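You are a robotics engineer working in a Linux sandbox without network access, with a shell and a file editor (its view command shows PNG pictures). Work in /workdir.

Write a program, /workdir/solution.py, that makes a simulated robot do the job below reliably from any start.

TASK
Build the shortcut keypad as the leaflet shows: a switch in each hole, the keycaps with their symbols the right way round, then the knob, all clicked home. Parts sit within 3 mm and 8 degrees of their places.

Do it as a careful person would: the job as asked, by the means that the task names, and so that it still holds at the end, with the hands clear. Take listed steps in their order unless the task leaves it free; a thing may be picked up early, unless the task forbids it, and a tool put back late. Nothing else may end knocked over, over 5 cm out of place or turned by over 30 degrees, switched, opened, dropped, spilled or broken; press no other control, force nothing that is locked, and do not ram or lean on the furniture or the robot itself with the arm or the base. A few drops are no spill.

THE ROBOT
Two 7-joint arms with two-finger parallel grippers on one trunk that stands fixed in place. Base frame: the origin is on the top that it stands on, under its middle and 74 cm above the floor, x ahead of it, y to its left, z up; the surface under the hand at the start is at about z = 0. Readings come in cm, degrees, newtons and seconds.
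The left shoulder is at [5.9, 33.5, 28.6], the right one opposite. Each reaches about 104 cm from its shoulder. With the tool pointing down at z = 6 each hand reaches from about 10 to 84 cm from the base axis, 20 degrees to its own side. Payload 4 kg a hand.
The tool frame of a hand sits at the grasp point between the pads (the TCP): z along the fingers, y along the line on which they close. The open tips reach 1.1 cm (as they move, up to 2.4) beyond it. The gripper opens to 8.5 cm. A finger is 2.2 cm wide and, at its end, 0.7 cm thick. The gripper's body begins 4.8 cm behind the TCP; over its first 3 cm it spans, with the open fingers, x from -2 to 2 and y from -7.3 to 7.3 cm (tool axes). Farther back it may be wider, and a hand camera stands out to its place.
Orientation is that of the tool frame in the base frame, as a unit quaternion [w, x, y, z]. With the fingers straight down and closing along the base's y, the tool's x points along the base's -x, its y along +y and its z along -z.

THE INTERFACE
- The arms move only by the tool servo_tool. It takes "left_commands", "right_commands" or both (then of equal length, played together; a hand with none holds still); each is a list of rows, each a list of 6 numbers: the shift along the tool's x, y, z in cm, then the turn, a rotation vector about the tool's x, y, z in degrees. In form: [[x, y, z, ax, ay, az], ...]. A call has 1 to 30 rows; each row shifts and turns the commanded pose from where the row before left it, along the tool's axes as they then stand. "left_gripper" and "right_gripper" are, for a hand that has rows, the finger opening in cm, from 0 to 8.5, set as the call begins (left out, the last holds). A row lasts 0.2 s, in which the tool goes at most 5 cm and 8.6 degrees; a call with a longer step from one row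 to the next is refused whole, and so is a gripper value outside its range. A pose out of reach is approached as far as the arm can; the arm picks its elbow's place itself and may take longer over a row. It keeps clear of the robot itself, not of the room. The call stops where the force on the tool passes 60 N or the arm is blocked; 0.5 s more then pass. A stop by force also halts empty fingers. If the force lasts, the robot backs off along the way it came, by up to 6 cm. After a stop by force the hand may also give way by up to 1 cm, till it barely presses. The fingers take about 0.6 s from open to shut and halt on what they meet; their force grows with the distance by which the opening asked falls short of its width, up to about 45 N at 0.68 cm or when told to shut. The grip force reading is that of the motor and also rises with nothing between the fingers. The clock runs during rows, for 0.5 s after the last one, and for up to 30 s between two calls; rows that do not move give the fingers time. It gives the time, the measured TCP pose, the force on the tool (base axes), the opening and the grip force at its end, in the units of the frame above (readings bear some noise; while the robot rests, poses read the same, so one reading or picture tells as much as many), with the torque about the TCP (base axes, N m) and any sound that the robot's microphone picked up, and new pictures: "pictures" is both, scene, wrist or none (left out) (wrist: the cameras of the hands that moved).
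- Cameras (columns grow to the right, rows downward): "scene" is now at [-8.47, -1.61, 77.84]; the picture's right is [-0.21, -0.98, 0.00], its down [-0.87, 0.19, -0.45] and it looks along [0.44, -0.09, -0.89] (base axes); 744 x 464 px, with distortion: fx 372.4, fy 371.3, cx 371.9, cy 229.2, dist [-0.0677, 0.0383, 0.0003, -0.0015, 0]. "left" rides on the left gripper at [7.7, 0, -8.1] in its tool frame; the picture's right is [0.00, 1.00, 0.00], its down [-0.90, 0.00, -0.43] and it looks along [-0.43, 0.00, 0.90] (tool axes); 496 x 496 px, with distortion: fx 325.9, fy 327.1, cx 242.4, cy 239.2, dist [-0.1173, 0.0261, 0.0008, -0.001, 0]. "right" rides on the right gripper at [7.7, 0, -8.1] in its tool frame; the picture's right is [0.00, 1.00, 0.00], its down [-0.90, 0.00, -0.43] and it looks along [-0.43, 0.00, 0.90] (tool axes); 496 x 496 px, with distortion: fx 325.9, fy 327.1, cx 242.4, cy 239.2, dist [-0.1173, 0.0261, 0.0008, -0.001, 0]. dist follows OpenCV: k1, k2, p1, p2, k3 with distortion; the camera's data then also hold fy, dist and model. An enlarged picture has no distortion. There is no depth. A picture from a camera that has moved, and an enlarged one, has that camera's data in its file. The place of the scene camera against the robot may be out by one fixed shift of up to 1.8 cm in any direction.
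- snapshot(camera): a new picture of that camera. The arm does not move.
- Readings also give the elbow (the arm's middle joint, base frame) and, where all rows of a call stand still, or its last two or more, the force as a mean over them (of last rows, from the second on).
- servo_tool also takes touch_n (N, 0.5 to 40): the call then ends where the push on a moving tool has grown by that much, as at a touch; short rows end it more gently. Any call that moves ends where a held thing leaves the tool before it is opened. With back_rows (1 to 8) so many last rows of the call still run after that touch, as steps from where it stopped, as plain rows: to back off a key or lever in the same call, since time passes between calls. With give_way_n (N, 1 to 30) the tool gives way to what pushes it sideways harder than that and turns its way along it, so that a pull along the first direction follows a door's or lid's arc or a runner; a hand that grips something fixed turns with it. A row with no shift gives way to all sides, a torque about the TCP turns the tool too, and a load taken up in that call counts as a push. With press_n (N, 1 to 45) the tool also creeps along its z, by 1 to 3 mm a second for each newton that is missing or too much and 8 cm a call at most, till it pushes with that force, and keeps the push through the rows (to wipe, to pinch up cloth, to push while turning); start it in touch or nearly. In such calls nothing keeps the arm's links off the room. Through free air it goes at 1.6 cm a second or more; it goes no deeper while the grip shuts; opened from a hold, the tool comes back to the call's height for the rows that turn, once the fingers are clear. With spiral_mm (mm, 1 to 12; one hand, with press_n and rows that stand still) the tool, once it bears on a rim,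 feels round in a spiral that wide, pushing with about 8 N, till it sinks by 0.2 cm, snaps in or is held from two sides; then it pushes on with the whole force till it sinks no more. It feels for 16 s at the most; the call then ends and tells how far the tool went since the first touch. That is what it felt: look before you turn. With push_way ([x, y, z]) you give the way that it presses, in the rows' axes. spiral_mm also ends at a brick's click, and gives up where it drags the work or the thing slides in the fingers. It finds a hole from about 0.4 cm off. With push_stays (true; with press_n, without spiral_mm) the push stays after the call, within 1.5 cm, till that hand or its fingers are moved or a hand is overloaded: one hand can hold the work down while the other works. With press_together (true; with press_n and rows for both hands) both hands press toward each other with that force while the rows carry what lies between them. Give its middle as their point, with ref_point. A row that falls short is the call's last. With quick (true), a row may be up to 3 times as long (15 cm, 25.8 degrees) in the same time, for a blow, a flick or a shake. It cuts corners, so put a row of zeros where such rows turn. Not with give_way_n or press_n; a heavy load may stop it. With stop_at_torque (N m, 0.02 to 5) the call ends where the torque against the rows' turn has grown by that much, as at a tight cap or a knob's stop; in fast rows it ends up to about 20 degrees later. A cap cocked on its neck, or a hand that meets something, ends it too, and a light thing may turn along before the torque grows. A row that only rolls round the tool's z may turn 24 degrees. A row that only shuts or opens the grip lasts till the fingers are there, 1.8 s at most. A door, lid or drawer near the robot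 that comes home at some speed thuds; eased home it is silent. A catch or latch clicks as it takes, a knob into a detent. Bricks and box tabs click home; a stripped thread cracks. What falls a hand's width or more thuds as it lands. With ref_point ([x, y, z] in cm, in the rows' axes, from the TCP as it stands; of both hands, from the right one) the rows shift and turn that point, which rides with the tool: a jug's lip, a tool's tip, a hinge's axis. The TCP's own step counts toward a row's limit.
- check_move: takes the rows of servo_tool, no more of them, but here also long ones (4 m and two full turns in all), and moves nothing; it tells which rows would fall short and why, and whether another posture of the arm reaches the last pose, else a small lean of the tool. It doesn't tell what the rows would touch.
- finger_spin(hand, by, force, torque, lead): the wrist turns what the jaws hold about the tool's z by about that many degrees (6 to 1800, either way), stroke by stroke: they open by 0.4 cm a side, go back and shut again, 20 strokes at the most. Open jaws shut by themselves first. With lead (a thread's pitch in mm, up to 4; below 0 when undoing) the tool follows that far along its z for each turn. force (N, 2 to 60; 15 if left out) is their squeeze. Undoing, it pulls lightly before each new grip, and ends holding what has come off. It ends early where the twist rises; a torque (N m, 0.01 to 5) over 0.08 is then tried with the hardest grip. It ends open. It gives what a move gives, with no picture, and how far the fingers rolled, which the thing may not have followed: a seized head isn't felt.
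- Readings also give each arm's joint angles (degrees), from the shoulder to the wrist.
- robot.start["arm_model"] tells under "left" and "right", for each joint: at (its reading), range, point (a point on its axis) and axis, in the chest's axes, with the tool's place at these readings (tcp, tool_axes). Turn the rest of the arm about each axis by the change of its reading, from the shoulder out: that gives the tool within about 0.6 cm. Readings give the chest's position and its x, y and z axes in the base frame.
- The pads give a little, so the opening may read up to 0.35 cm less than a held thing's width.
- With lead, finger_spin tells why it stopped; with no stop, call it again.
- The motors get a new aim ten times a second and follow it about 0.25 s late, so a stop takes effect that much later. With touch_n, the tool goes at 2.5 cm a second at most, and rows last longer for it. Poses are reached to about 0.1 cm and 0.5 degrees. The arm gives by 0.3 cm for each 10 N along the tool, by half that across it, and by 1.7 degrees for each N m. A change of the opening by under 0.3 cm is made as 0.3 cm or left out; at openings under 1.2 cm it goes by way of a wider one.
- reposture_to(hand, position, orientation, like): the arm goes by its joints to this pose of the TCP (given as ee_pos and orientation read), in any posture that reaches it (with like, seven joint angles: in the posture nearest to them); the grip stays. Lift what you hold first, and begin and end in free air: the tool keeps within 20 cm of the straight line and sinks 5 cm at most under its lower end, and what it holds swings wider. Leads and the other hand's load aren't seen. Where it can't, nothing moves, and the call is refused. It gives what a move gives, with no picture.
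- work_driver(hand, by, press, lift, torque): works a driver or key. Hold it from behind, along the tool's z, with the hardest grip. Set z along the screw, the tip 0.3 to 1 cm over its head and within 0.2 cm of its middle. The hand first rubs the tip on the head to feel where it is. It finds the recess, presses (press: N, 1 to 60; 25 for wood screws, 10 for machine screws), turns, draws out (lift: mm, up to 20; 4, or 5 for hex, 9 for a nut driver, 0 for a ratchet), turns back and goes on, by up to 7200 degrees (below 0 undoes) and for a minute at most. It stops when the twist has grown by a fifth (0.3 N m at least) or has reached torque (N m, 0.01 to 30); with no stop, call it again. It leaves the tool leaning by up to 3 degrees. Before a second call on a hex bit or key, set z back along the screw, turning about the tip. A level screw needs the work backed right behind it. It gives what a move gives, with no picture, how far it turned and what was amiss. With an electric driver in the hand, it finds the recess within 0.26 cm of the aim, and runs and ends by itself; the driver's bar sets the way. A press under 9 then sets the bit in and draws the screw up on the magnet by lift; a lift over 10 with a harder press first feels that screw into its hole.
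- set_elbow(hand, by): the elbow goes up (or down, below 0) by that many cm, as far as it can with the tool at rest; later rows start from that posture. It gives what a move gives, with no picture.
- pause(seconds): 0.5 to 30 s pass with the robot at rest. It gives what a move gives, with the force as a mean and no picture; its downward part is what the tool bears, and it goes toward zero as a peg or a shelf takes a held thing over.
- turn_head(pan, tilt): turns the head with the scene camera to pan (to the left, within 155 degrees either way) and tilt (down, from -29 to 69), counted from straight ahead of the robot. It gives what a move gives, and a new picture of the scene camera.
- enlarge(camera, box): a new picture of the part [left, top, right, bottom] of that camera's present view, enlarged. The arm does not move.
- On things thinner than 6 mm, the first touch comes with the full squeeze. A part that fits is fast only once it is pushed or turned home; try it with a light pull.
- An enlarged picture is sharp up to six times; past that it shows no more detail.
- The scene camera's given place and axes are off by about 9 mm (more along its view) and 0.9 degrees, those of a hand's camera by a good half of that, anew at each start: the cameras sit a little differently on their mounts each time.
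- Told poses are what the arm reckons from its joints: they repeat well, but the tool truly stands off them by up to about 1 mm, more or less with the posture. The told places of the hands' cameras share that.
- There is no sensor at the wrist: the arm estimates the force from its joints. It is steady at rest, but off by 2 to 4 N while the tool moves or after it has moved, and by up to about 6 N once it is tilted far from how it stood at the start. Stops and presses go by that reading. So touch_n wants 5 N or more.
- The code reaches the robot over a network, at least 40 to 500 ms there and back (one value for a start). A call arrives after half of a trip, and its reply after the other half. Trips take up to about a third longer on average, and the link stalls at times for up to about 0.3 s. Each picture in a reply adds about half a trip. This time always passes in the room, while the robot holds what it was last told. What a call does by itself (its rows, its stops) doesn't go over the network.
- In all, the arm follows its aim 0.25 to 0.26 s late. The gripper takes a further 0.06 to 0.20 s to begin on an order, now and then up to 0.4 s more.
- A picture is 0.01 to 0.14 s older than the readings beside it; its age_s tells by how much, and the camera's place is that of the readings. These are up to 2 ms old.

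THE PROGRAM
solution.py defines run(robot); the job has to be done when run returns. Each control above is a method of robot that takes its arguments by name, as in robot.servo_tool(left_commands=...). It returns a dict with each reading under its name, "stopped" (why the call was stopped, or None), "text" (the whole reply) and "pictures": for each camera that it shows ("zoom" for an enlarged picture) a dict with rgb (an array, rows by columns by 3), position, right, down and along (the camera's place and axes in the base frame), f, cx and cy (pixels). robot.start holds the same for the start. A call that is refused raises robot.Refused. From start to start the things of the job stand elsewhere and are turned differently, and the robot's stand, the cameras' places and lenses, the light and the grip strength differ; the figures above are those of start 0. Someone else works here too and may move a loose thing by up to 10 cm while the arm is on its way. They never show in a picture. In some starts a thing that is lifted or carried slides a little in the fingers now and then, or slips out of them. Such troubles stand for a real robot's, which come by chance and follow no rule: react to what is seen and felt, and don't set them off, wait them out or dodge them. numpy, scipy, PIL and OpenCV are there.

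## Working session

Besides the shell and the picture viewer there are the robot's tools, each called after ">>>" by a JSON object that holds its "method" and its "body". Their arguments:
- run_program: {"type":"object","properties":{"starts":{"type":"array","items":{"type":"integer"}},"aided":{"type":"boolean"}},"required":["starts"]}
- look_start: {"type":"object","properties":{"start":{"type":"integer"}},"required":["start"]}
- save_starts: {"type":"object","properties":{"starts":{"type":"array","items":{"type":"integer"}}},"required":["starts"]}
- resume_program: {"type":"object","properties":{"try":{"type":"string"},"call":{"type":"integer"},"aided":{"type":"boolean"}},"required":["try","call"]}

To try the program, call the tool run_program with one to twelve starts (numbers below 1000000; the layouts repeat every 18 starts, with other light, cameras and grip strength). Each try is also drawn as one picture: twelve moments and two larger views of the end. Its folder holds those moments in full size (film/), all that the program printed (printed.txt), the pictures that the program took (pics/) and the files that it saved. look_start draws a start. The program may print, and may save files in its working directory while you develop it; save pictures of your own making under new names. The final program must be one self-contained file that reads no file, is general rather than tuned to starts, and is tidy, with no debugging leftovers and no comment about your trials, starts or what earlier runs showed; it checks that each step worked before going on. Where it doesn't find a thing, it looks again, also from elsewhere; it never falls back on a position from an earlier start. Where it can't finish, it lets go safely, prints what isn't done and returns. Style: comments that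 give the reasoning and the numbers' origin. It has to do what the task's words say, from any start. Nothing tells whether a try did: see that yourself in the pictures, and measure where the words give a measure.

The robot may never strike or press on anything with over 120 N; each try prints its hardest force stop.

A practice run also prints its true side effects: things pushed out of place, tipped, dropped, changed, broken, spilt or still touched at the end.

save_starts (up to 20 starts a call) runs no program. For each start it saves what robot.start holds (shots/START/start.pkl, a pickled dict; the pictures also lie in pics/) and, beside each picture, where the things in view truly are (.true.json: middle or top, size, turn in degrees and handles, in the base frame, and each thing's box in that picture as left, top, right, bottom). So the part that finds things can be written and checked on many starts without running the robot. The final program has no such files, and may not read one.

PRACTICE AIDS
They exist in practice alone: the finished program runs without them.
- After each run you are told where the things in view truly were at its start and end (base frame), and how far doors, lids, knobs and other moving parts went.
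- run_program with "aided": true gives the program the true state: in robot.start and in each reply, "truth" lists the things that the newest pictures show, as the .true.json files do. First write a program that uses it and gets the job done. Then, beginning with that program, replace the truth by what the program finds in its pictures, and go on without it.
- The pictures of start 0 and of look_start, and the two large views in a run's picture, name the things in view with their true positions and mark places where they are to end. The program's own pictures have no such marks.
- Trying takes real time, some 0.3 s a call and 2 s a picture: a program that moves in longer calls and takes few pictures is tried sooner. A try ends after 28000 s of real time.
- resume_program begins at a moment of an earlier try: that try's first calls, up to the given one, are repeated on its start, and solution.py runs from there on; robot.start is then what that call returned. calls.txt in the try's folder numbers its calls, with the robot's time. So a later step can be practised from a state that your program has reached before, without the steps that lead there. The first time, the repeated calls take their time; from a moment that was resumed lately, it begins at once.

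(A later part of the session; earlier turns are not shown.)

```bash
cd /workdir && wc -l src/*.py && cat src/10_head.py src/20_shapes.py
```

```text
   91 src/10_head.py
  224 src/20_shapes.py
  451 src/30_vision.py
  177 src/40_arm.py
  244 src/50_job.py
  334 src/60_build.py
    7 src/90_run.py
 1528 total
"""Builds the shortcut keypad: nine switches, then nine keycaps, then the knob.

All things are known by their shape, so one small ray caster serves to recognise them, to
fit their edges to a picture and to keep the hands clear of them. The scene camera finds
things roughly; each hand's camera is calibrated on the keypad, and then measures every part
before it is gripped, and the held part and the keypad together before the two are joined.

Lengths are in cm, angles in degrees, forces in N. A pose is a 4 x 4 matrix, in the base frame
unless its name says otherwise.
"""
import copy
import functools
import itertools
from dataclasses import dataclass

import cv2
import numpy as np
from scipy.optimize import least_squares, linear_sum_assignment, minimize
from scipy.spatial.transform import Rotation


# ------------------------------------------------------------------------------------ poses

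def frame(position=(0, 0, 0), yaw=0.0, pitch=0.0, roll=0.0):
    """A pose that is turned about z by yaw, then about its own x by roll and y by pitch."""
    cz, cx, cy = np.cos(np.radians([yaw, roll, pitch]))
    sz, sx, sy = np.sin(np.radians([yaw, roll, pitch]))
    pose = np.eye(4)
    pose[:3, :3] = [[cz * cy - sz * sx * sy, -sz * cx, cz * sy + sz * sx * cy],
                    [sz * cy + cz * sx * sy, cz * cx, sz * sy - cz * sx * cy],
                    [-cx * sy, sx, cx * cy]]
    pose[:3, 3] = position
    return pose


def angles_of(pose):
    """The yaw, pitch and roll that frame() takes."""
    return np.degrees([np.arctan2(-pose[0, 1], pose[1, 1]), np.arctan2(-pose[2, 0], pose[2, 2]),
                       np.arcsin(np.clip(pose[2, 1], -1, 1))])


def yaw_of(pose):
    return angles_of(pose)[0]


def nudge(change):
    """The pose for six numbers: x, y, z, yaw, pitch, roll."""
    return frame(change[:3], *change[3:6])


def shifted(pose, shift):
    return frame(shift) @ pose


def raised(pose, by):
    return shifted(pose, (0, 0, by))


def inverse(pose):
    back = np.eye(4)
    back[:3, :3] = pose[:3, :3].T
    back[:3, 3] = -pose[:3, :3].T @ pose[:3, 3]
    return back


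def apply(pose, points):
    return np.asarray(points, float) @ pose[:3, :3].T + pose[:3, 3]


def unit(vectors):
    return vectors / (np.linalg.norm(vectors, axis=-1, keepdims=True) + 1e-12)


def wrap(angle, period=360.0):
    return (angle + period / 2) % period - period / 2


def apart(one, other):
    """The distance of two poses, as seen from above."""
    return float(np.linalg.norm(one[:2, 3] - other[:2, 3]))


def turn_between(one, other):
    """The rotation vector, in the axes of one, that turns it into the other."""
    return Rotation.from_matrix(one[:3, :3].T @ other[:3, :3]).as_rotvec(degrees=True)


def tilt_of(pose):
    return float(np.degrees(np.arccos(np.clip(pose[2, 2], -1, 1))))


# ----------------------------------------------------------------------------------- shapes

class Solid:
    """A convex solid of one colour, lofted through rings: (anticlockwise outline, height)."""

    def __init__(self, colour, *rings):
        self.colour = np.array(colour, float) * np.ones(3)
        loops = np.array([np.c_[outline, np.full(len(outline), z)] for outline, z in rings])
        onward = np.roll(loops, -1, axis=1)
        sides = unit(np.cross(onward[:-1] - loops[:-1], loops[1:] - loops[:-1])).reshape(-1, 3)
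        self.normals = np.vstack([[0, 0, -1], [0, 0, 1], sides])
        self.corners = loops.reshape(-1, 3)
        self.offsets = (self.corners @ self.normals.T).max(axis=0)
        around = np.stack([loops, onward], axis=2)
        upward = np.stack([loops[:-1], loops[1:]], axis=2)
        printed = rings[-1][1] - rings[0][1] < 0.02
        self.edges = around[-1] if printed else np.vstack([*around, *upward])

    def moved(self, shift):
        other = copy.copy(self)
        other.corners, other.edges = self.corners + shift, self.edges + shift
        other.offsets = self.offsets + self.normals @ shift
        return other

    def distance(self, points):
        """A lower bound of the distance of each point; below zero inside."""
        return (points @ self.normals.T - self.offsets).max(axis=-1)


def rectangle(x0, x1, y0, y1):
    (x0, x1), (y0, y1) = sorted((x0, x1)), sorted((y0, y1))
    return np.array([[x0, y0], [x1, y0], [x1, y1], [x0, y1]], float)


def oblong(half_x, half_y):
    return rectangle(-half_x, half_x, -half_y, half_y)


def square(half):
    return oblong(half, half)


def disc(radius, sides=24):
    angle = np.arange(sides) * 2 * np.pi / sides
    return radius * np.c_[np.cos(angle), np.sin(angle)]


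def prism(colour, outline, bottom, top):
    return Solid(colour, (outline, bottom), (outline, top))


def printed_on(colour, outline, height):
    return prism(colour, np.array(outline, float), height, height + 0.003)


def edge_points(shape, spacing, ends=False):
    """Points along all edges of a shape (a list of solids), and the edge's direction at each."""
    points, directions = [], []
    for start, end in np.vstack([solid.edges for solid in shape]):
        count = int(np.linalg.norm(end - start) / spacing + 0.5)
        at = np.linspace(0, 1, count + 2) if ends else (np.arange(count) + 0.5) / max(count, 1)
        points.append(start + at[:, None] * (end - start))
        directions.append(np.tile(unit(end - start), (len(at), 1)))
    return np.vstack(points), np.vstack(directions)


def cast(bodies, eye, targets):
    """What the rays from the eye through the targets meet first among bodies: (shape, pose).

    Gives for each ray the index of the body (-1 for none), its colour and normal there, and
    the distance as a share of that to the target.
    """
    rays = targets - eye
    nearness = np.zeros(len(rays))
    which = np.full(len(rays), -1)
    colour, normal = np.zeros((2, len(rays), 3))
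    for index, (shape, pose) in enumerate(bodies):
        origin = apply(inverse(pose), eye)
        local = (rays @ pose[:3, :3]).T
        for solid in shape:
            room = solid.offsets - solid.normals @ origin
            facing = np.flatnonzero(room < 0)
            if len(facing) in (0, len(room)):
                continue
            # One over the distance at which each ray crosses each face's plane.
            crossing = (solid.normals / (room[:, None] + 1e-12)) @ local
            entry = crossing[facing].min(axis=0)
            hit = np.flatnonzero(entry > np.maximum(crossing[room >= 0].max(axis=0), nearness))
            face = facing[crossing[facing][:, hit].argmin(axis=0)]
            nearness[hit], which[hit], colour[hit] = entry[hit], index, solid.colour
            normal[hit] = solid.normals[face] @ pose[:3, :3].T
    return which, colour, normal, 1 / np.maximum(nearness, 1e-6)


# ------------------------------------------------------------------------------- the things
# Sizes were measured in enlarged pictures from several sides, to about 0.01 cm. Colours are
# relative to the white of the symbols. Each part stands on z = 0 of its own frame.

WHITE, BLACK, STEM_RED = 0.97, 0.2, (0.78, 0.26, 0.25)
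PLATE_GREY = np.array([0.73, 0.76, 0.78])


@dataclass(eq=False)
class Kind:
    """A kind of part."""
    name: str
    shape: list
    symmetry: int       # in so many turns about its axis it looks the same
    width: float        # between the pads
    height: float
    grip: float         # height of the fingertips, so that the pads lie on its straight sides
    grip_range: tuple   # heights of the fingertips with which it can still be pushed home
    meets: float        # height of its foot over the plate where it meets its hole or post
    seat: float         # and where it is home
    rests: tuple        # other tilts at which it can lie on a flat top


def keycap(name, colour, symmetry, *symbol, ink=WHITE):
    """The symbol is drawn as it stands on the finished keypad, seen from above."""
    shape = [Solid(colour, (square(0.9), 0), (square(0.9), 0.4), (square(0.75), 1.245))]
    shape += [printed_on(ink, outline, 1.245) for outline in symbol]
    shape += [printed_on(0.6 * np.array(colour), square(0.25), -0.003)]
    return Kind(name + " keycap", shape, symmetry, width=1.8, height=1.25, grip=0.14,
                grip_range=(-0.4, 0.36), meets=1.03, seat=0.66, rests=(100, 180))


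ARROW = (np.array([[-0.47, -0.025], [0.47, -0.025], [0, 0.49]]),
         rectangle(-0.15, 0.15, -0.46, -0.02))
CAPS = [
    keycap("red", (0.73, 0.21, 0.20), 4, disc(0.4)),
    keycap("green", (0.26, 0.53, 0.30), 1, [[-0.305, -0.43], [0.44, 0], [-0.305, 0.43]]),
    keycap("yellow", (0.95, 0.82, 0.20), 2, rectangle(-0.34, -0.1, -0.39, 0.39),
           rectangle(0.1, 0.34, -0.39, 0.39), ink=BLACK),
    keycap("black", (BLACK,) * 3, 4, square(0.35)),
    keycap("blue", (0.21, 0.37, 0.68), 1, *ARROW),
    keycap("white", (WHITE,) * 3, 2, oblong(0.43, 0.122), ink=BLACK),
    keycap("orange", (0.91, 0.49, 0.20), 4, oblong(0.435, 0.125), oblong(0.125, 0.435)),
    keycap("purple", (0.41, 0.29, 0.59), 4, disc(0.49, 4)),
    keycap("teal", (0.21, 0.54, 0.56), 1, *[-outline for outline in ARROW]),
]
# A switch is gripped just above its flange, which then takes the push of the fingertips.
SWITCH = Kind("switch", [
    Solid(0.24, (square(0.63), 0), (square(0.7), 0.08), (square(0.7), 0.5)),
    prism(0.24, square(0.78), 0.5, 0.59),
    Solid(WHITE, (square(0.724), 0.59), (square(0.724), 0.88), (square(0.594), 1.163)),
    printed_on(STEM_RED, square(0.354), 1.163),
    prism(STEM_RED, oblong(0.204, 0.069), 1.163, 1.534),
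    prism(STEM_RED, oblong(0.069, 0.204), 1.163, 1.534),
], 4, width=1.45, height=1.53, grip=0.67, grip_range=(0.2, 0.86), meets=0.0, seat=-0.5,
    rests=(79, 99, 137, 180))
KNOB = Kind("knob", [
    Solid(BLACK, (disc(1.0), 0), (disc(1.0), 1.6), (disc(0.9), 1.7)),
    printed_on((0.77, 0.81, 0.83), disc(0.8), 1.7),
    printed_on(0.1, disc(0.31, 12), -0.003),
], 360, width=2.0, height=1.7, grip=0.45, grip_range=(-0.1, 1.1), meets=1.3, seat=0.3,
    rests=(90, 180))
KINDS = [SWITCH, *CAPS, KNOB]

# The keypad's frame lies in the middle of its plate, x to the right and y up as in the
# leaflet's view "from above", which has the row of five on top and the knob below right.
PLATE_HEIGHT = 1.6
PLATE_HALF = (7.2, 4.2)
HOLES = [(2.4 * column, 1.7) for column in range(-2, 3)]
HOLES += [(2.4 * column, -1.7) for column in range(-2, 2)]
SHAFT = (5.3, -1.7)
SCREWS = square(1) * (6.6, 3.6)
PLATE = [prism(0.3, oblong(*PLATE_HALF), -PLATE_HEIGHT, -0.003),
         printed_on(PLATE_GREY, oblong(*PLATE_HALF), -0.003),
         *[printed_on(0.28, disc(0.215, 12) + screw, 0) for screw in SCREWS]]
PLATE_FITTINGS = [*[printed_on((0.18, 0.31, 0.25), square(0.75) + hole, 0) for hole in HOLES],
                  prism(0.7, disc(0.55, 6) + SHAFT, 0, 0.3),
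                  prism(0.7, disc(0.3, 12) + SHAFT, 0.3, 1.3)]
# The leaflet's steps in their order: the switches of the row of five and of the row of four,
# the keycaps in reading order, the knob.
STEPS = [(SWITCH, hole) for hole in HOLES] + list(zip(CAPS, HOLES)) + [(KNOB, SHAFT)]

# The leaflet, an A3 sheet, leans back on its stand. Its frame lies in the middle of its lower
# edge, x along that edge and y up the sheet.
SHEET_WIDTH, SHEET_HEIGHT, SHEET_LEAN = 42.0, 29.7, 30.0


def leaflet_print():
    """The leaflet's light and dark in cells of 0.25 cm: title, numbers and ten drawings."""
    marks = [(1.0, 12.3, 0.5, 2.6, 0.55)]
    spans = [(8.9, 13.1)] * 4 + [(9.5, 15.9)] + [(20.8, 28.4)] * 3 + [(21.0, 25.4)] * 2
    greys = [0.45, 0.75, 0.75, 0.75, 0.72, 0.72, 0.7, 0.7, 0.5, 0.5]
    for panel, (span, grey) in enumerate(zip(spans, greys)):
        left, top = 0.7 + 8.15 * (panel % 5), 3.0 + 13.3 * (panel // 5)
        marks.append((left + 0.4, left + 7.7, *span, grey))
        if panel < 8:
            marks.append((left, left + 1.4, top, top + 2.4, 0.4))
            marks.append((left + 4.8, left + 7.7, top, top + 2.4, 0.7))
    sheet = np.ones((int(4 * SHEET_HEIGHT), int(4 * SHEET_WIDTH)), np.float32)
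    for *box, grey in marks:
        left, right, top, bottom = (round(4 * value) for value in box)
        sheet[top:bottom, left:right] = grey
    return sheet


def fingertip(gap):
    """How far the tips reach beyond the TCP at an opening; found by touching the bench."""
    return float(np.interp(gap, (0, 2.0, 2.6, 3.5, 6.0, 8.5), (2.34, 2.34, 2.32, 2.24, 1.85, 1.1)))


def finger_shape(gap):
    """Pads, finger joints and links in the tool frame, as the hand's camera shows them."""
    tip, shape = fingertip(gap), []
    for side in (-1, 1):
        def ring(half_x, inner, outer, z):
            return rectangle(-half_x, half_x, side * inner, side * outer), z
        pad = gap / 2 + 0.02
        shape += [prism(BLACK, ring(1.12, pad, pad + 0.75, 0)[0], tip - 3.9, tip),
                  Solid(BLACK, ring(0.8, pad + 0.1, pad + 2.3, tip - 3.9),
                        ring(0.8, pad + 0.1, pad + 1.4, tip - 1.2)),
                  Solid(BLACK, ring(2.0, 0.3, 7.3, -8.0), ring(2.0, pad * 0.5, pad + 4.6, -4.0),
                        ring(2.0, pad, pad + 2.9, tip - 3.6))]
    return shape


# The gripper's body, the wrist and the camera, in the tool frame. The wrist is 9.2 cm thick.
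WRIST_SHAPE = [prism(WHITE, disc(4.7, 12), -36, -8), prism(BLACK, oblong(3.0, 4.3), -8, -4.8),
               prism(WHITE, rectangle(0, 9.7, -4.6, 4.6), -18, -7.2)]
```

```bash
cd /workdir && cat src/30_vision.py
```

```text
# ----------------------------------------------------------------------------------- vision

class Camera:
    """One of the robot's cameras, with what has been learnt about it."""

    def __init__(self, robot, name):
        self.robot, self.name = robot, name
        self.mount = np.eye(4)      # its true pose in its told frame
        self.zero = 0.0             # the told height at which the bench truly lies
        self.tint = np.ones(3)      # its colour cast

    def view(self, blockers=()):
        return View(self.robot.snapshot(camera=self.name)["pictures"][self.name], self, blockers)

    def close_up(self, guide, point, radius, blockers=()):
        """An enlarged view of the place where a plain one, the guide, shows that point."""
        share = np.clip(2 * radius / guide.pixel_size(point) / guide.size[1], 1 / 6, 1)
        size = (share * guide.size).astype(int)
        corner = np.clip(guide.project(point) - size / 2, 0, guide.size - size).astype(int)
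        reply = self.robot.enlarge(camera=self.name, box=[*corner.tolist(), *(corner + size).tolist()])
        return View(reply["pictures"]["zoom"], self, blockers)


class View:
    """A picture with its camera. blockers are the bodies that are known to be in the way."""

    def __init__(self, picture, camera, blockers=()):
        self.picture = picture
        self.image = np.asarray(picture["rgb"], np.float32) / camera.tint.astype(np.float32)
        self.size = np.array(self.image.shape[1::-1])
        self.focal = np.array([picture["f"], picture.get("fy", picture["f"])], float)
        self.centre = np.array([picture["cx"], picture["cy"]], float)
        self.distortion = picture.get("dist")
        self.told = raised(frame(picture["position"]), -camera.zero)
        axes = np.column_stack([picture[axis] for axis in ("right", "down", "along")])
        self.told[:3, :3] = Rotation.from_matrix(axes).as_matrix()
        self.pose = self.told @ camera.mount
        self.eye = self.pose[:3, 3]
        self.blockers = list(blockers)
        self.blurred = {}

    def project(self, points, camera=None):
        local = apply(inverse(self.pose if camera is None else camera), points)
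        # The lens model holds only near the field of view, so what lies far outside is clipped.
        slope = np.clip(local[..., :2] / np.maximum(local[..., 2:], 1e-3), -1.5, 1.5)
        if self.distortion is not None:
            k1, k2, p1, p2, k3 = self.distortion
            x, y = slope[..., 0], slope[..., 1]
            r2 = x * x + y * y
            radial = 1 + r2 * (k1 + r2 * (k2 + r2 * k3))
            slope = np.stack([x * radial + 2 * p1 * x * y + p2 * (r2 + 2 * x * x),
                              y * radial + 2 * p2 * x * y + p1 * (r2 + 2 * y * y)], axis=-1)
        return slope * self.focal + self.centre

    def inside(self, pixels, border=0.0):
        return ((pixels >= border) & (pixels <= self.size - 1 - border)).all(axis=-1)

    def pixel_size(self, point):
        return float(np.linalg.norm(point - self.eye) / self.focal[0])

    def at_pixels(self, pixels, blur=0.5, smooth=cv2.INTER_LINEAR):
        """Colours at a two-dimensional array of pixel places."""
        blur = max(0.5, round(2 * blur) / 2)
        if blur not in self.blurred:
            self.blurred[blur] = cv2.GaussianBlur(self.image, (0, 0), blur)
        return cv2.remap(self.blurred[blur], pixels.astype(np.float32), None, smooth,
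                         borderMode=cv2.BORDER_REPLICATE)

    def at_grid(self, grid):
        """Colours at a regular grid of points, and which of them are in the picture."""
        pixels = self.project(grid)
        step = np.linalg.norm(grid[0, 1] - grid[0, 0]) / self.pixel_size(grid.mean(axis=(0, 1)))
        return self.at_pixels(pixels, 0.35 * step), self.inside(pixels)


def plane_grid(pose, half_x, half_y, step):
    """Points on the x-y plane of a pose; columns run along x and rows along y."""
    x, y = np.meshgrid(*[np.arange(-round(half / step), round(half / step) + 1) * step
                         for half in (half_x, half_y)])
    return apply(pose, np.dstack([x, y, np.zeros_like(x)]))


def facing(eye, point):
    """A pose at the point whose x-y plane faces the eye."""
    pose = frame(point)
    pose[:3, 2] = unit(point - eye)
    pose[:3, 0] = unit(np.cross(pose[:3, 2], (0.01, 0.02, 1)))
    pose[:3, 1] = np.cross(pose[:3, 2], pose[:3, 0])
    return pose


def render(bodies, eye, grid):
    """The bodies' colours along the rays through a grid, and which body each ray meets."""
    which, colour, normal, _ = cast(bodies, eye, grid.reshape(-1, 3))
    lit = colour * (0.58 + 0.42 * np.maximum(normal[:, 2:], 0))   # the light comes from above
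    return lit.reshape(grid.shape).astype(np.float32), which.reshape(grid.shape[:2])


def likeness(view, shape, pose):
    """The correlation of the picture with the shape drawn at that pose, 1 at best."""
    corners = apply(pose, np.vstack([solid.corners for solid in shape]))
    middle = (corners.min(axis=0) + corners.max(axis=0)) / 2
    radius = np.linalg.norm(corners - middle, axis=1).max()
    grid = plane_grid(facing(view.eye, middle), radius, radius, radius / 45)
    drawn, which = render([(shape, pose), *view.blockers], view.eye, grid)
    seen, visible = view.at_grid(grid)
    use = cv2.erode(((which == 0) & visible).astype(np.uint8), np.ones((3, 3))) > 0
    if use.sum() < 200:
        return 0.0
    return float(np.corrcoef(cv2.GaussianBlur(drawn, (0, 0), 0.6)[use].ravel(),
                             seen[use].ravel())[0, 1])


def match_edges(view, shape, pose, reach):
    """Pairs points on the shape's visible edges with the edges of the picture.

    Gives the points (in the shape's frame), the pixels where their edges were found within
    reach pixels, the directions across the edges, and weights that are 0 where none was found.
    """
    pixel = view.pixel_size(pose[:3, 3])
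    points, directions = edge_points(shape, 3 * pixel)
    world, along = apply(pose, points), directions @ pose[:3, :3].T
    sideways = unit(np.cross(world - view.eye, along)) * pixel
    # Rays to both sides tell whether the point shows as one clean step between two faces.
    probes = np.concatenate([world + k * sideways for k in (-2.4, -0.6, 0.6, 2.4)])
    which, colour, normal, depth = (
        values.reshape(4, len(points), *values.shape[1:])
        for values in cast([(shape, pose), *view.blockers], view.eye, probes))

    def alike(i, j):
        return ((which[i] == which[j]) & (np.abs(colour[i] - colour[j]).sum(axis=1) < 0.05)
                & (np.linalg.norm(normal[i] - normal[j], axis=1) < 0.6))

    near = np.abs(depth[1:3] - 1) * view.focal[0] < 6
    pixels = view.project(world)
    use = (alike(0, 1) & alike(2, 3) & ~alike(1, 2) & (which <= 0).all(axis=0)
           & (near & (which[1:3] == 0)).any(axis=0) & view.inside(pixels, reach + 3))
    points, pixels = points[use], pixels[use]
    if not len(points):
        return points, pixels, pixels, np.zeros(0)
    tangent = unit(view.project(world[use] + 0.01 * along[use]) - pixels)
    across = tangent[:, ::-1] * (-1, 1)
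    offsets = np.arange(-reach - 1, reach + 1.01, 0.25)
    line = pixels[:, None] + offsets[:, None] * across[:, None]
    profile = sum(view.at_pixels(line + k * tangent[:, None], 0.5, cv2.INTER_CUBIC)
                  for k in (-1, 0, 1)) / 3
    slope = np.linalg.norm(profile[:, 4:] - profile[:, :-4], axis=2)
    before, here, after = slope[:, :-2], slope[:, 1:-1], slope[:, 2:]
    offsets = offsets[3:-3]
    peaks = np.where((here >= before) & (here > after), here, 0)
    best = (np.arange(len(points)), (peaks / (1 + (offsets / reach) ** 2)).argmax(axis=1))
    bend = np.minimum(before[best] - 2 * here[best] + after[best], -1e-6)
    offset = offsets[best[1]] + 0.25 * np.clip((before[best] - after[best]) / (2 * bend), -1, 1)
    weight = np.clip((peaks[best] - 3) / 12, 0, 1)     # the grain makes slopes of about 3 levels
    return points, pixels + offset[:, None] * across, across, weight


def fit_edges(view, shape, pose, spread, reaches=(4, 2.5, 1.5)):
    """Moves a shape till its edges lie on those of the picture.

    spread is the doubt about the given pose: x, y, z, yaw, pitch, roll in its own frame. Gives
    the new pose and the share of its edges that the picture confirms.
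    """
    spread = np.maximum(spread, 1e-4)
    change, support = np.zeros(6), 0.0
    for reach in reaches:
        points, found, across, weight = match_edges(view, shape, pose @ nudge(change), reach)
        if weight.sum() < 8:
            return pose, 0.0

        def misses(trial):
            return ((view.project(apply(pose @ nudge(trial), points)) - found) * across).sum(axis=1)

        for _ in range(4):
            miss = misses(change)
            slopes = np.array([(misses(change + 1e-3 * axis) - miss) / 1e-3 for axis in np.eye(6)])
            trusted = slopes * weight / (1 + (4 * miss / reach) ** 2)
            change = change - np.linalg.solve(trusted @ slopes.T + np.diag(spread ** -2),
                                              trusted @ miss + change / spread ** 2)
        support = float(np.mean((weight > 0.15) & (np.abs(misses(change)) < 0.8)))
    return pose @ nudge(change), support


def local_peaks(values, window, least):
    """The (row, column) of the values that are the greatest in their window, greatest first."""
    tops = (values >= cv2.dilate(values, np.ones((window, window), np.uint8))) & (values > least)
    kept = []
    for peak in np.argwhere(tops)[np.argsort(-values[tops])]:
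        if all(np.abs(peak - other).max() > window // 2 for other in kept):
            kept.append(peak)
    return [tuple(peak) for peak in kept]


# -------------------------------------------------------------------------- finding things

def keypad_shape(fitted):
    """The keypad with the parts of the given steps on it."""
    shape = PLATE + PLATE_FITTINGS
    for kind, place in fitted:
        shape = shape + [solid.moved((*place, kind.seat)) for solid in kind.shape]
    return shape


def fit_keypad(view, pose, fitted, spread, reaches=(5, 3, 1.5)):
    """Fits the plate's outline and screws, which stay in sight whatever is on the keypad."""
    with_parts = copy.copy(view)
    with_parts.blockers = view.blockers + [(keypad_shape(fitted)[len(PLATE):], pose)]
    return fit_edges(with_parts, PLATE, pose, spread, reaches)


def find_keypad(view, around, half, fitted, spread=(1, 1, 0, 5, 0, 0)):
    """The keypad's pose within half cm of a point at the plate's height, or None."""
    step = 0.2
    grid = plane_grid(frame(around), half + 9, half + 9, step)
    top, visible = view.at_grid(grid)
    visible &= render(view.blockers, view.eye, grid)[1] < 0
    visible = cv2.erode(visible.astype(np.uint8), np.ones((5, 5)))
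    top = np.log(top + 20)
    slope_x, slope_y = (cv2.Sobel(top, -1, *order) / 8 for order in ((1, 0), (0, 1)))
    best, best_yaw = np.zeros((2, *visible.shape), np.float32)
    for yaw in range(0, 180, 3):
        # Looks for a rectangle of edges with the blank rim of the plate inside it.
        score, turn = 0, frame(yaw=yaw)[:2, :2]
        for axis in (0, 1):
            edge = np.linalg.norm(slope_x * turn[0, axis] + slope_y * turn[1, axis], axis=2)
            edge = np.minimum(edge / 0.08, 1).astype(np.float32) * visible
            stencil = np.zeros((91, 91), np.float32)
            run = np.arange(0.3 - PLATE_HALF[1 - axis], PLATE_HALF[1 - axis] - 0.2, step)
            for side, (inset, vote) in itertools.product((-1, 1), ((0, 1), (0.7, -0.7))):
                line = (np.outer(run, turn[:, 1 - axis])
                        + side * (PLATE_HALF[axis] - inset) * turn[:, axis])
                column, row = np.round(line / step + 45).astype(int).T
                np.add.at(stencil, (row, column), vote / len(run) / 4)
            score = score + cv2.filter2D(edge, -1, stencil, borderType=cv2.BORDER_CONSTANT)
        best_yaw[score > best] = yaw
        best = np.maximum(best, score)
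    shape, found = keypad_shape(fitted), []
    for peak in local_peaks(best, 7, 0.15)[:6]:
        for flip in (0, 180):
            pose = frame(grid[peak], best_yaw[peak] + flip)
            pose = fit_keypad(view, pose, fitted, spread, (7, 4, 2.5, 1.5))[0]
            found.append((likeness(view, shape, pose), pose))
    score, pose = max(found, key=lambda entry: entry[0], default=(0, None))
    note("find_keypad", sorted([round(s, 2) for s, _ in found])[::-1][:4], pose)  #dbg
    return pose if score > 0.5 else None


def tint_of(view, keypad):
    """The picture's colour cast, from the grey rim of the plate."""
    rim = [[(x, y, 0) for x in np.arange(-5.5, 5.6, 0.5) for y in (-3.9, 3.3, 3.9)]]
    tint = np.median(view.at_pixels(view.project(apply(keypad, rim)))[0], axis=0) / PLATE_GREY
    return tint / tint.mean()


def calibrate(camera, sightings, keypad, doubt):
    """Sets the camera's mount and tint by views of the bare keypad: (view, pose fitted in it).

    doubt is that about the keypad's x, y and yaw, whose better pose is given back.
    """
    # The plate's outline looks the same after half a turn.
    sightings = [(view, pose @ frame(yaw=0 if pose[:2, 0] @ keypad[:2, 0] > 0 else 180))
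                 for view, pose in sightings]
    matches = [match_edges(view, PLATE, pose, 1.5) for view, pose in sightings]
    # The mounts are told to be off by about a centimetre and a degree at most.
    spread = np.r_[np.ones(6), doubt]

    def placed(change):
        return keypad @ frame((change[6], change[7], 0), change[8])

    def misses(change):
        parts = [change / spread]
        for (view, _), (points, found, across, weight) in zip(sightings, matches):
            pixels = view.project(apply(placed(change), points), view.told @ nudge(change))
            parts.append(((pixels - found) * across).sum(axis=1) * weight * 10 / len(points) ** 0.5)
        return np.concatenate(parts)

    result = least_squares(misses, np.zeros(9), loss="soft_l1")
    camera.mount = nudge(result.x)
    tint = camera.tint * np.median([tint_of(*sighting) for sighting in sightings], axis=0)
    camera.tint = tint / tint.mean()
    note("calibrate", camera.name, len(sightings), result.x.round(3), "rms px", round(float(np.sqrt((result.fun[9:] ** 2).sum() / len(sightings)) / 10), 2), camera.tint.round(2), round(camera.zero, 3))  #dbg
    return placed(result.x)


def sheet_pose(x, y, yaw):
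    return frame((x, y, 0.2), yaw, roll=90 - SHEET_LEAN)


def find_leaflet(view, keypad):
    """The pose of the leaflet's stand, or None. It is sought facing the keypad, within 55 cm."""
    sheet = leaflet_print()
    bright = view.image.min(axis=2)

    def matcher(cell, blur):
        rows, columns = np.mgrid[3:sheet.shape[0] - 2:cell, 3:sheet.shape[1] - 2:cell]
        points = np.c_[(columns.ravel() + 0.5) / 4 - SHEET_WIDTH / 2,
                       SHEET_HEIGHT - (rows.ravel() + 0.5) / 4, np.zeros(rows.size)]
        wanted = cv2.GaussianBlur(sheet, (0, 0), 4 * blur)[rows, columns].ravel()
        wanted = unit(wanted - wanted.mean())
        soft = cv2.GaussianBlur(bright, (0, 0), blur / view.pixel_size(keypad[:3, 3]))

        def correlation(pose, shifts):
            pixels = view.project(apply(pose, points) + shifts[:, None]).astype(np.float32)
            seen = cv2.remap(soft, pixels, None, cv2.INTER_LINEAR)
            return unit(seen - seen.mean(axis=1, keepdims=True)) @ wanted
        return points, correlation

    rough, tries = matcher(8, 0.8)[1], []
    in_front = plane_grid(frame((0, 30, 0)), 35, 25, 1.5).reshape(-1, 3)
    for yaw in range(0, 360, 5):
        shifts = apply(frame((*keypad[:2, 3], 0), yaw), in_front)
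        scores = rough(sheet_pose(0, 0, yaw), shifts)
        tries.append((scores.max(), (*shifts[scores.argmax(), :2], yaw)))
    fine, results = matcher(3, 0.3)[1], []
    for _, start in sorted(tries, reverse=True)[:8]:
        simplex = np.vstack([start, start + np.diag([1.0, 1.0, 3.0])])
        results.append(minimize(lambda place: -fine(sheet_pose(*place), np.zeros((1, 3)))[0], start,
                                method="Nelder-Mead",
                                options=dict(initial_simplex=simplex, xatol=0.05, fatol=1e-3)))
    best = min(results, key=lambda result: result.fun)
    note("leaflet", best.x.round(1), [round(-float(r.fun), 2) for r in results])  #dbg
    return frame((*best.x[:2], 0), best.x[2]) if -best.fun > 0.58 else None


# Scores from which a thing counts as a part, and from which no other reading is tried.
LIKELY, SURE = 0.68, 0.77


@dataclass(eq=False)
class Part:
    """A loose part as last seen. Its kind is None for a thing that is only in the way."""
    kind: Kind
    pose: np.ndarray
    score: float

    @property
    def middle(self):
        return apply(self.pose, (0, 0, self.kind.height / 2 if self.kind else 0.8))


def lowest(kind, pose):
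    return min(apply(pose, solid.corners)[:, 2].min() for solid in kind.shape)


def resting(kind, tilt, floor):
    """The pose of a part that lies on a top at that tilt, with its middle over the origin."""
    pose = frame(pitch=tilt) @ frame((0, 0, -kind.height / 2))
    return raised(pose, floor - lowest(kind, pose))


def recognise(view, point, ground, floor, lying):
    """The parts that best explain the blot at a point, one of each kind that its colours allow.

    Each is drawn at every turn and slid over the picture. Its score is the share of the blot's
    difference from the bare ground, a function of a grid, that the drawing accounts for.
    """
    step = float(np.clip(view.pixel_size(point), 0.07, 0.1))
    plane = facing(view.eye, point)
    patch, inner = plane_grid(plane, 2.3, 2.3, step), plane_grid(plane, 1.5, 1.5, step)
    seen = view.at_grid(patch)[0]
    odd = ((seen - ground(patch)) ** 2).sum(axis=2)
    gain = odd - (seen ** 2).sum(axis=2)
    round_blot = (np.linalg.norm(inner - point, axis=2) < 1.5).astype(np.float32)
    blot = cv2.matchTemplate(odd, round_blot, cv2.TM_CCORR).max()
    hues = unit(seen[np.linalg.norm(patch - point, axis=2) < 1.5])
    margin, parts = (len(patch) - len(inner)) // 2, []
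    for kind in KINDS:
        if np.mean(hues @ unit(kind.shape[0].colour) > 0.985) < 0.06:
            continue
        best = Part(kind, None, 0.0)
        for tilt in kind.rests if lying else (0,):
            rest = resting(kind, tilt, floor)
            height = apply(rest, (0, 0, kind.height / 2))[2]
            for yaw in range(0, 360 // kind.symmetry if tilt in (0, 180) else 360, 15):
                pose = frame(point - (0, 0, height), yaw) @ rest
                drawn, which = render([(kind.shape, pose)], view.eye, inner)
                mask = (which == 0).astype(np.float32)
                drawn = cv2.GaussianBlur(drawn, (0, 0), 0.7) * (
                    mask / (cv2.GaussianBlur(mask, (0, 0), 0.7) + 1e-6))[..., None]
                # The exposure is unknown, so the drawing is scaled to fit at each place.
                score = (cv2.matchTemplate(gain, mask, cv2.TM_CCORR) + cv2.matchTemplate(
                    seen, drawn, cv2.TM_CCORR) ** 2 / (drawn ** 2).sum()) / blot
                row, column = np.unravel_index(score.argmax(), score.shape)
                if score[row, column] > best.score:
                    ray = apply(plane, ((column - margin) * step, (row - margin) * step, 0)) - view.eye
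                    middle = view.eye + ray * (height - view.eye[2]) / ray[2]
                    best = Part(kind, frame((*middle[:2], 0), yaw) @ rest, float(score[row, column]))
        if best.pose is not None:
            parts.append(best)
    return parts


def refine(view, part):
    """The part with its edges fitted, and scored by how well the picture then agrees."""
    shape, pixel = part.kind.shape, view.pixel_size(part.middle)
    reaches = np.maximum(np.array([0.16, 0.1, 0.05]) / pixel, 1.5)
    pose, support = fit_edges(view, shape, part.pose, (0.2, 0.2, 0.03, 6, 0, 0)
                              if tilt_of(part.pose) < 1 else (0.1, 0.1, 0.1, 3, 3, 3), reaches)
    # The outline says nothing about the symbol's way round.
    turns = [pose @ frame(yaw=yaw) for yaw in range(0, 360 // part.kind.symmetry, 90)]
    scores = [likeness(view, shape, turned) for turned in turns]
    part.dbg = (round(part.score, 2), round(support, 2), np.round(scores, 2).tolist())  #dbg
    result = Part(part.kind, turns[np.argmax(scores)], (part.score + support + max(scores)) / 3)
    result.dbg = part.dbg  #dbg
    return result


def in_sight(view, point):
    """Whether a part with its middle there would be in the picture, and mostly uncovered."""
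    outline = apply(facing(view.eye, point), np.c_[disc(1.3, 8), np.zeros(8)])
    which, _, _, depth = cast(view.blockers, view.eye, np.vstack([point, outline]))
    hidden = (which >= 0) & (depth < 1 + 1.0 / np.linalg.norm(point - view.eye))
    return not hidden[0] and hidden.sum() <= 3 and view.inside(view.project(outline)).all()


def find_parts(view, around, half, floor=0.0, tipped=False):
    """The small things that lie on a top within half cm of a point, and are in sight."""
    step, level = 0.1, floor + 0.8
    grid = plane_grid(frame((*around[:2], level)), half + 3, half + 3, step)
    top, visible = view.at_grid(grid)
    # A median over 5 cm wipes out the parts, but keeps the mat's edges.
    bare = cv2.medianBlur(np.clip(top, 0, 255).astype(np.uint8), 51).astype(np.float32)
    odd = np.linalg.norm(top - bare, axis=2) / (bare.mean(axis=2) + 20)
    heat = cv2.GaussianBlur(np.minimum(odd, 0.7) * visible, (0, 0), 0.55 / step)

    def ground(points):
        rays = points - view.eye
        flat = view.eye[:2] + rays[..., :2] * (level - view.eye[2]) / rays[..., 2:]
        return cv2.remap(bare, ((flat - grid[0, 0, :2]) / step).astype(np.float32), None,
                         cv2.INTER_LINEAR, borderMode=cv2.BORDER_REPLICATE)

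    def best_of(point, lying):
        options = sorted(recognise(view, point, ground, floor, lying), key=lambda part: -part.score)
        return [refine(view, part) for part in options[:2] if part.score > 0.28]

    parts = []
    for peak in local_peaks(heat, 19, 0.17):
        point = grid[peak]
        if np.abs(point - around)[:2].max() > half or not in_sight(view, point):
            continue
        options = best_of(point, False)
        if tipped and all(part.score < SURE for part in options):
            options += best_of(point, True)
        part = max(options, key=lambda part: part.score, default=None)
        if options: note("   blot", point[:2].round(1), round(float(heat[peak]), 2), [(o.kind.name[:6], round(tilt_of(o.pose)), round(o.score, 2), o.dbg) for o in sorted(options, key=lambda o: -o.score)[:2]], level=3)  #dbg
        if part is None or part.score < LIKELY:
            part = Part(None, frame((*point[:2], floor)), 0.0)
        parts.append(part)
    return parts
```

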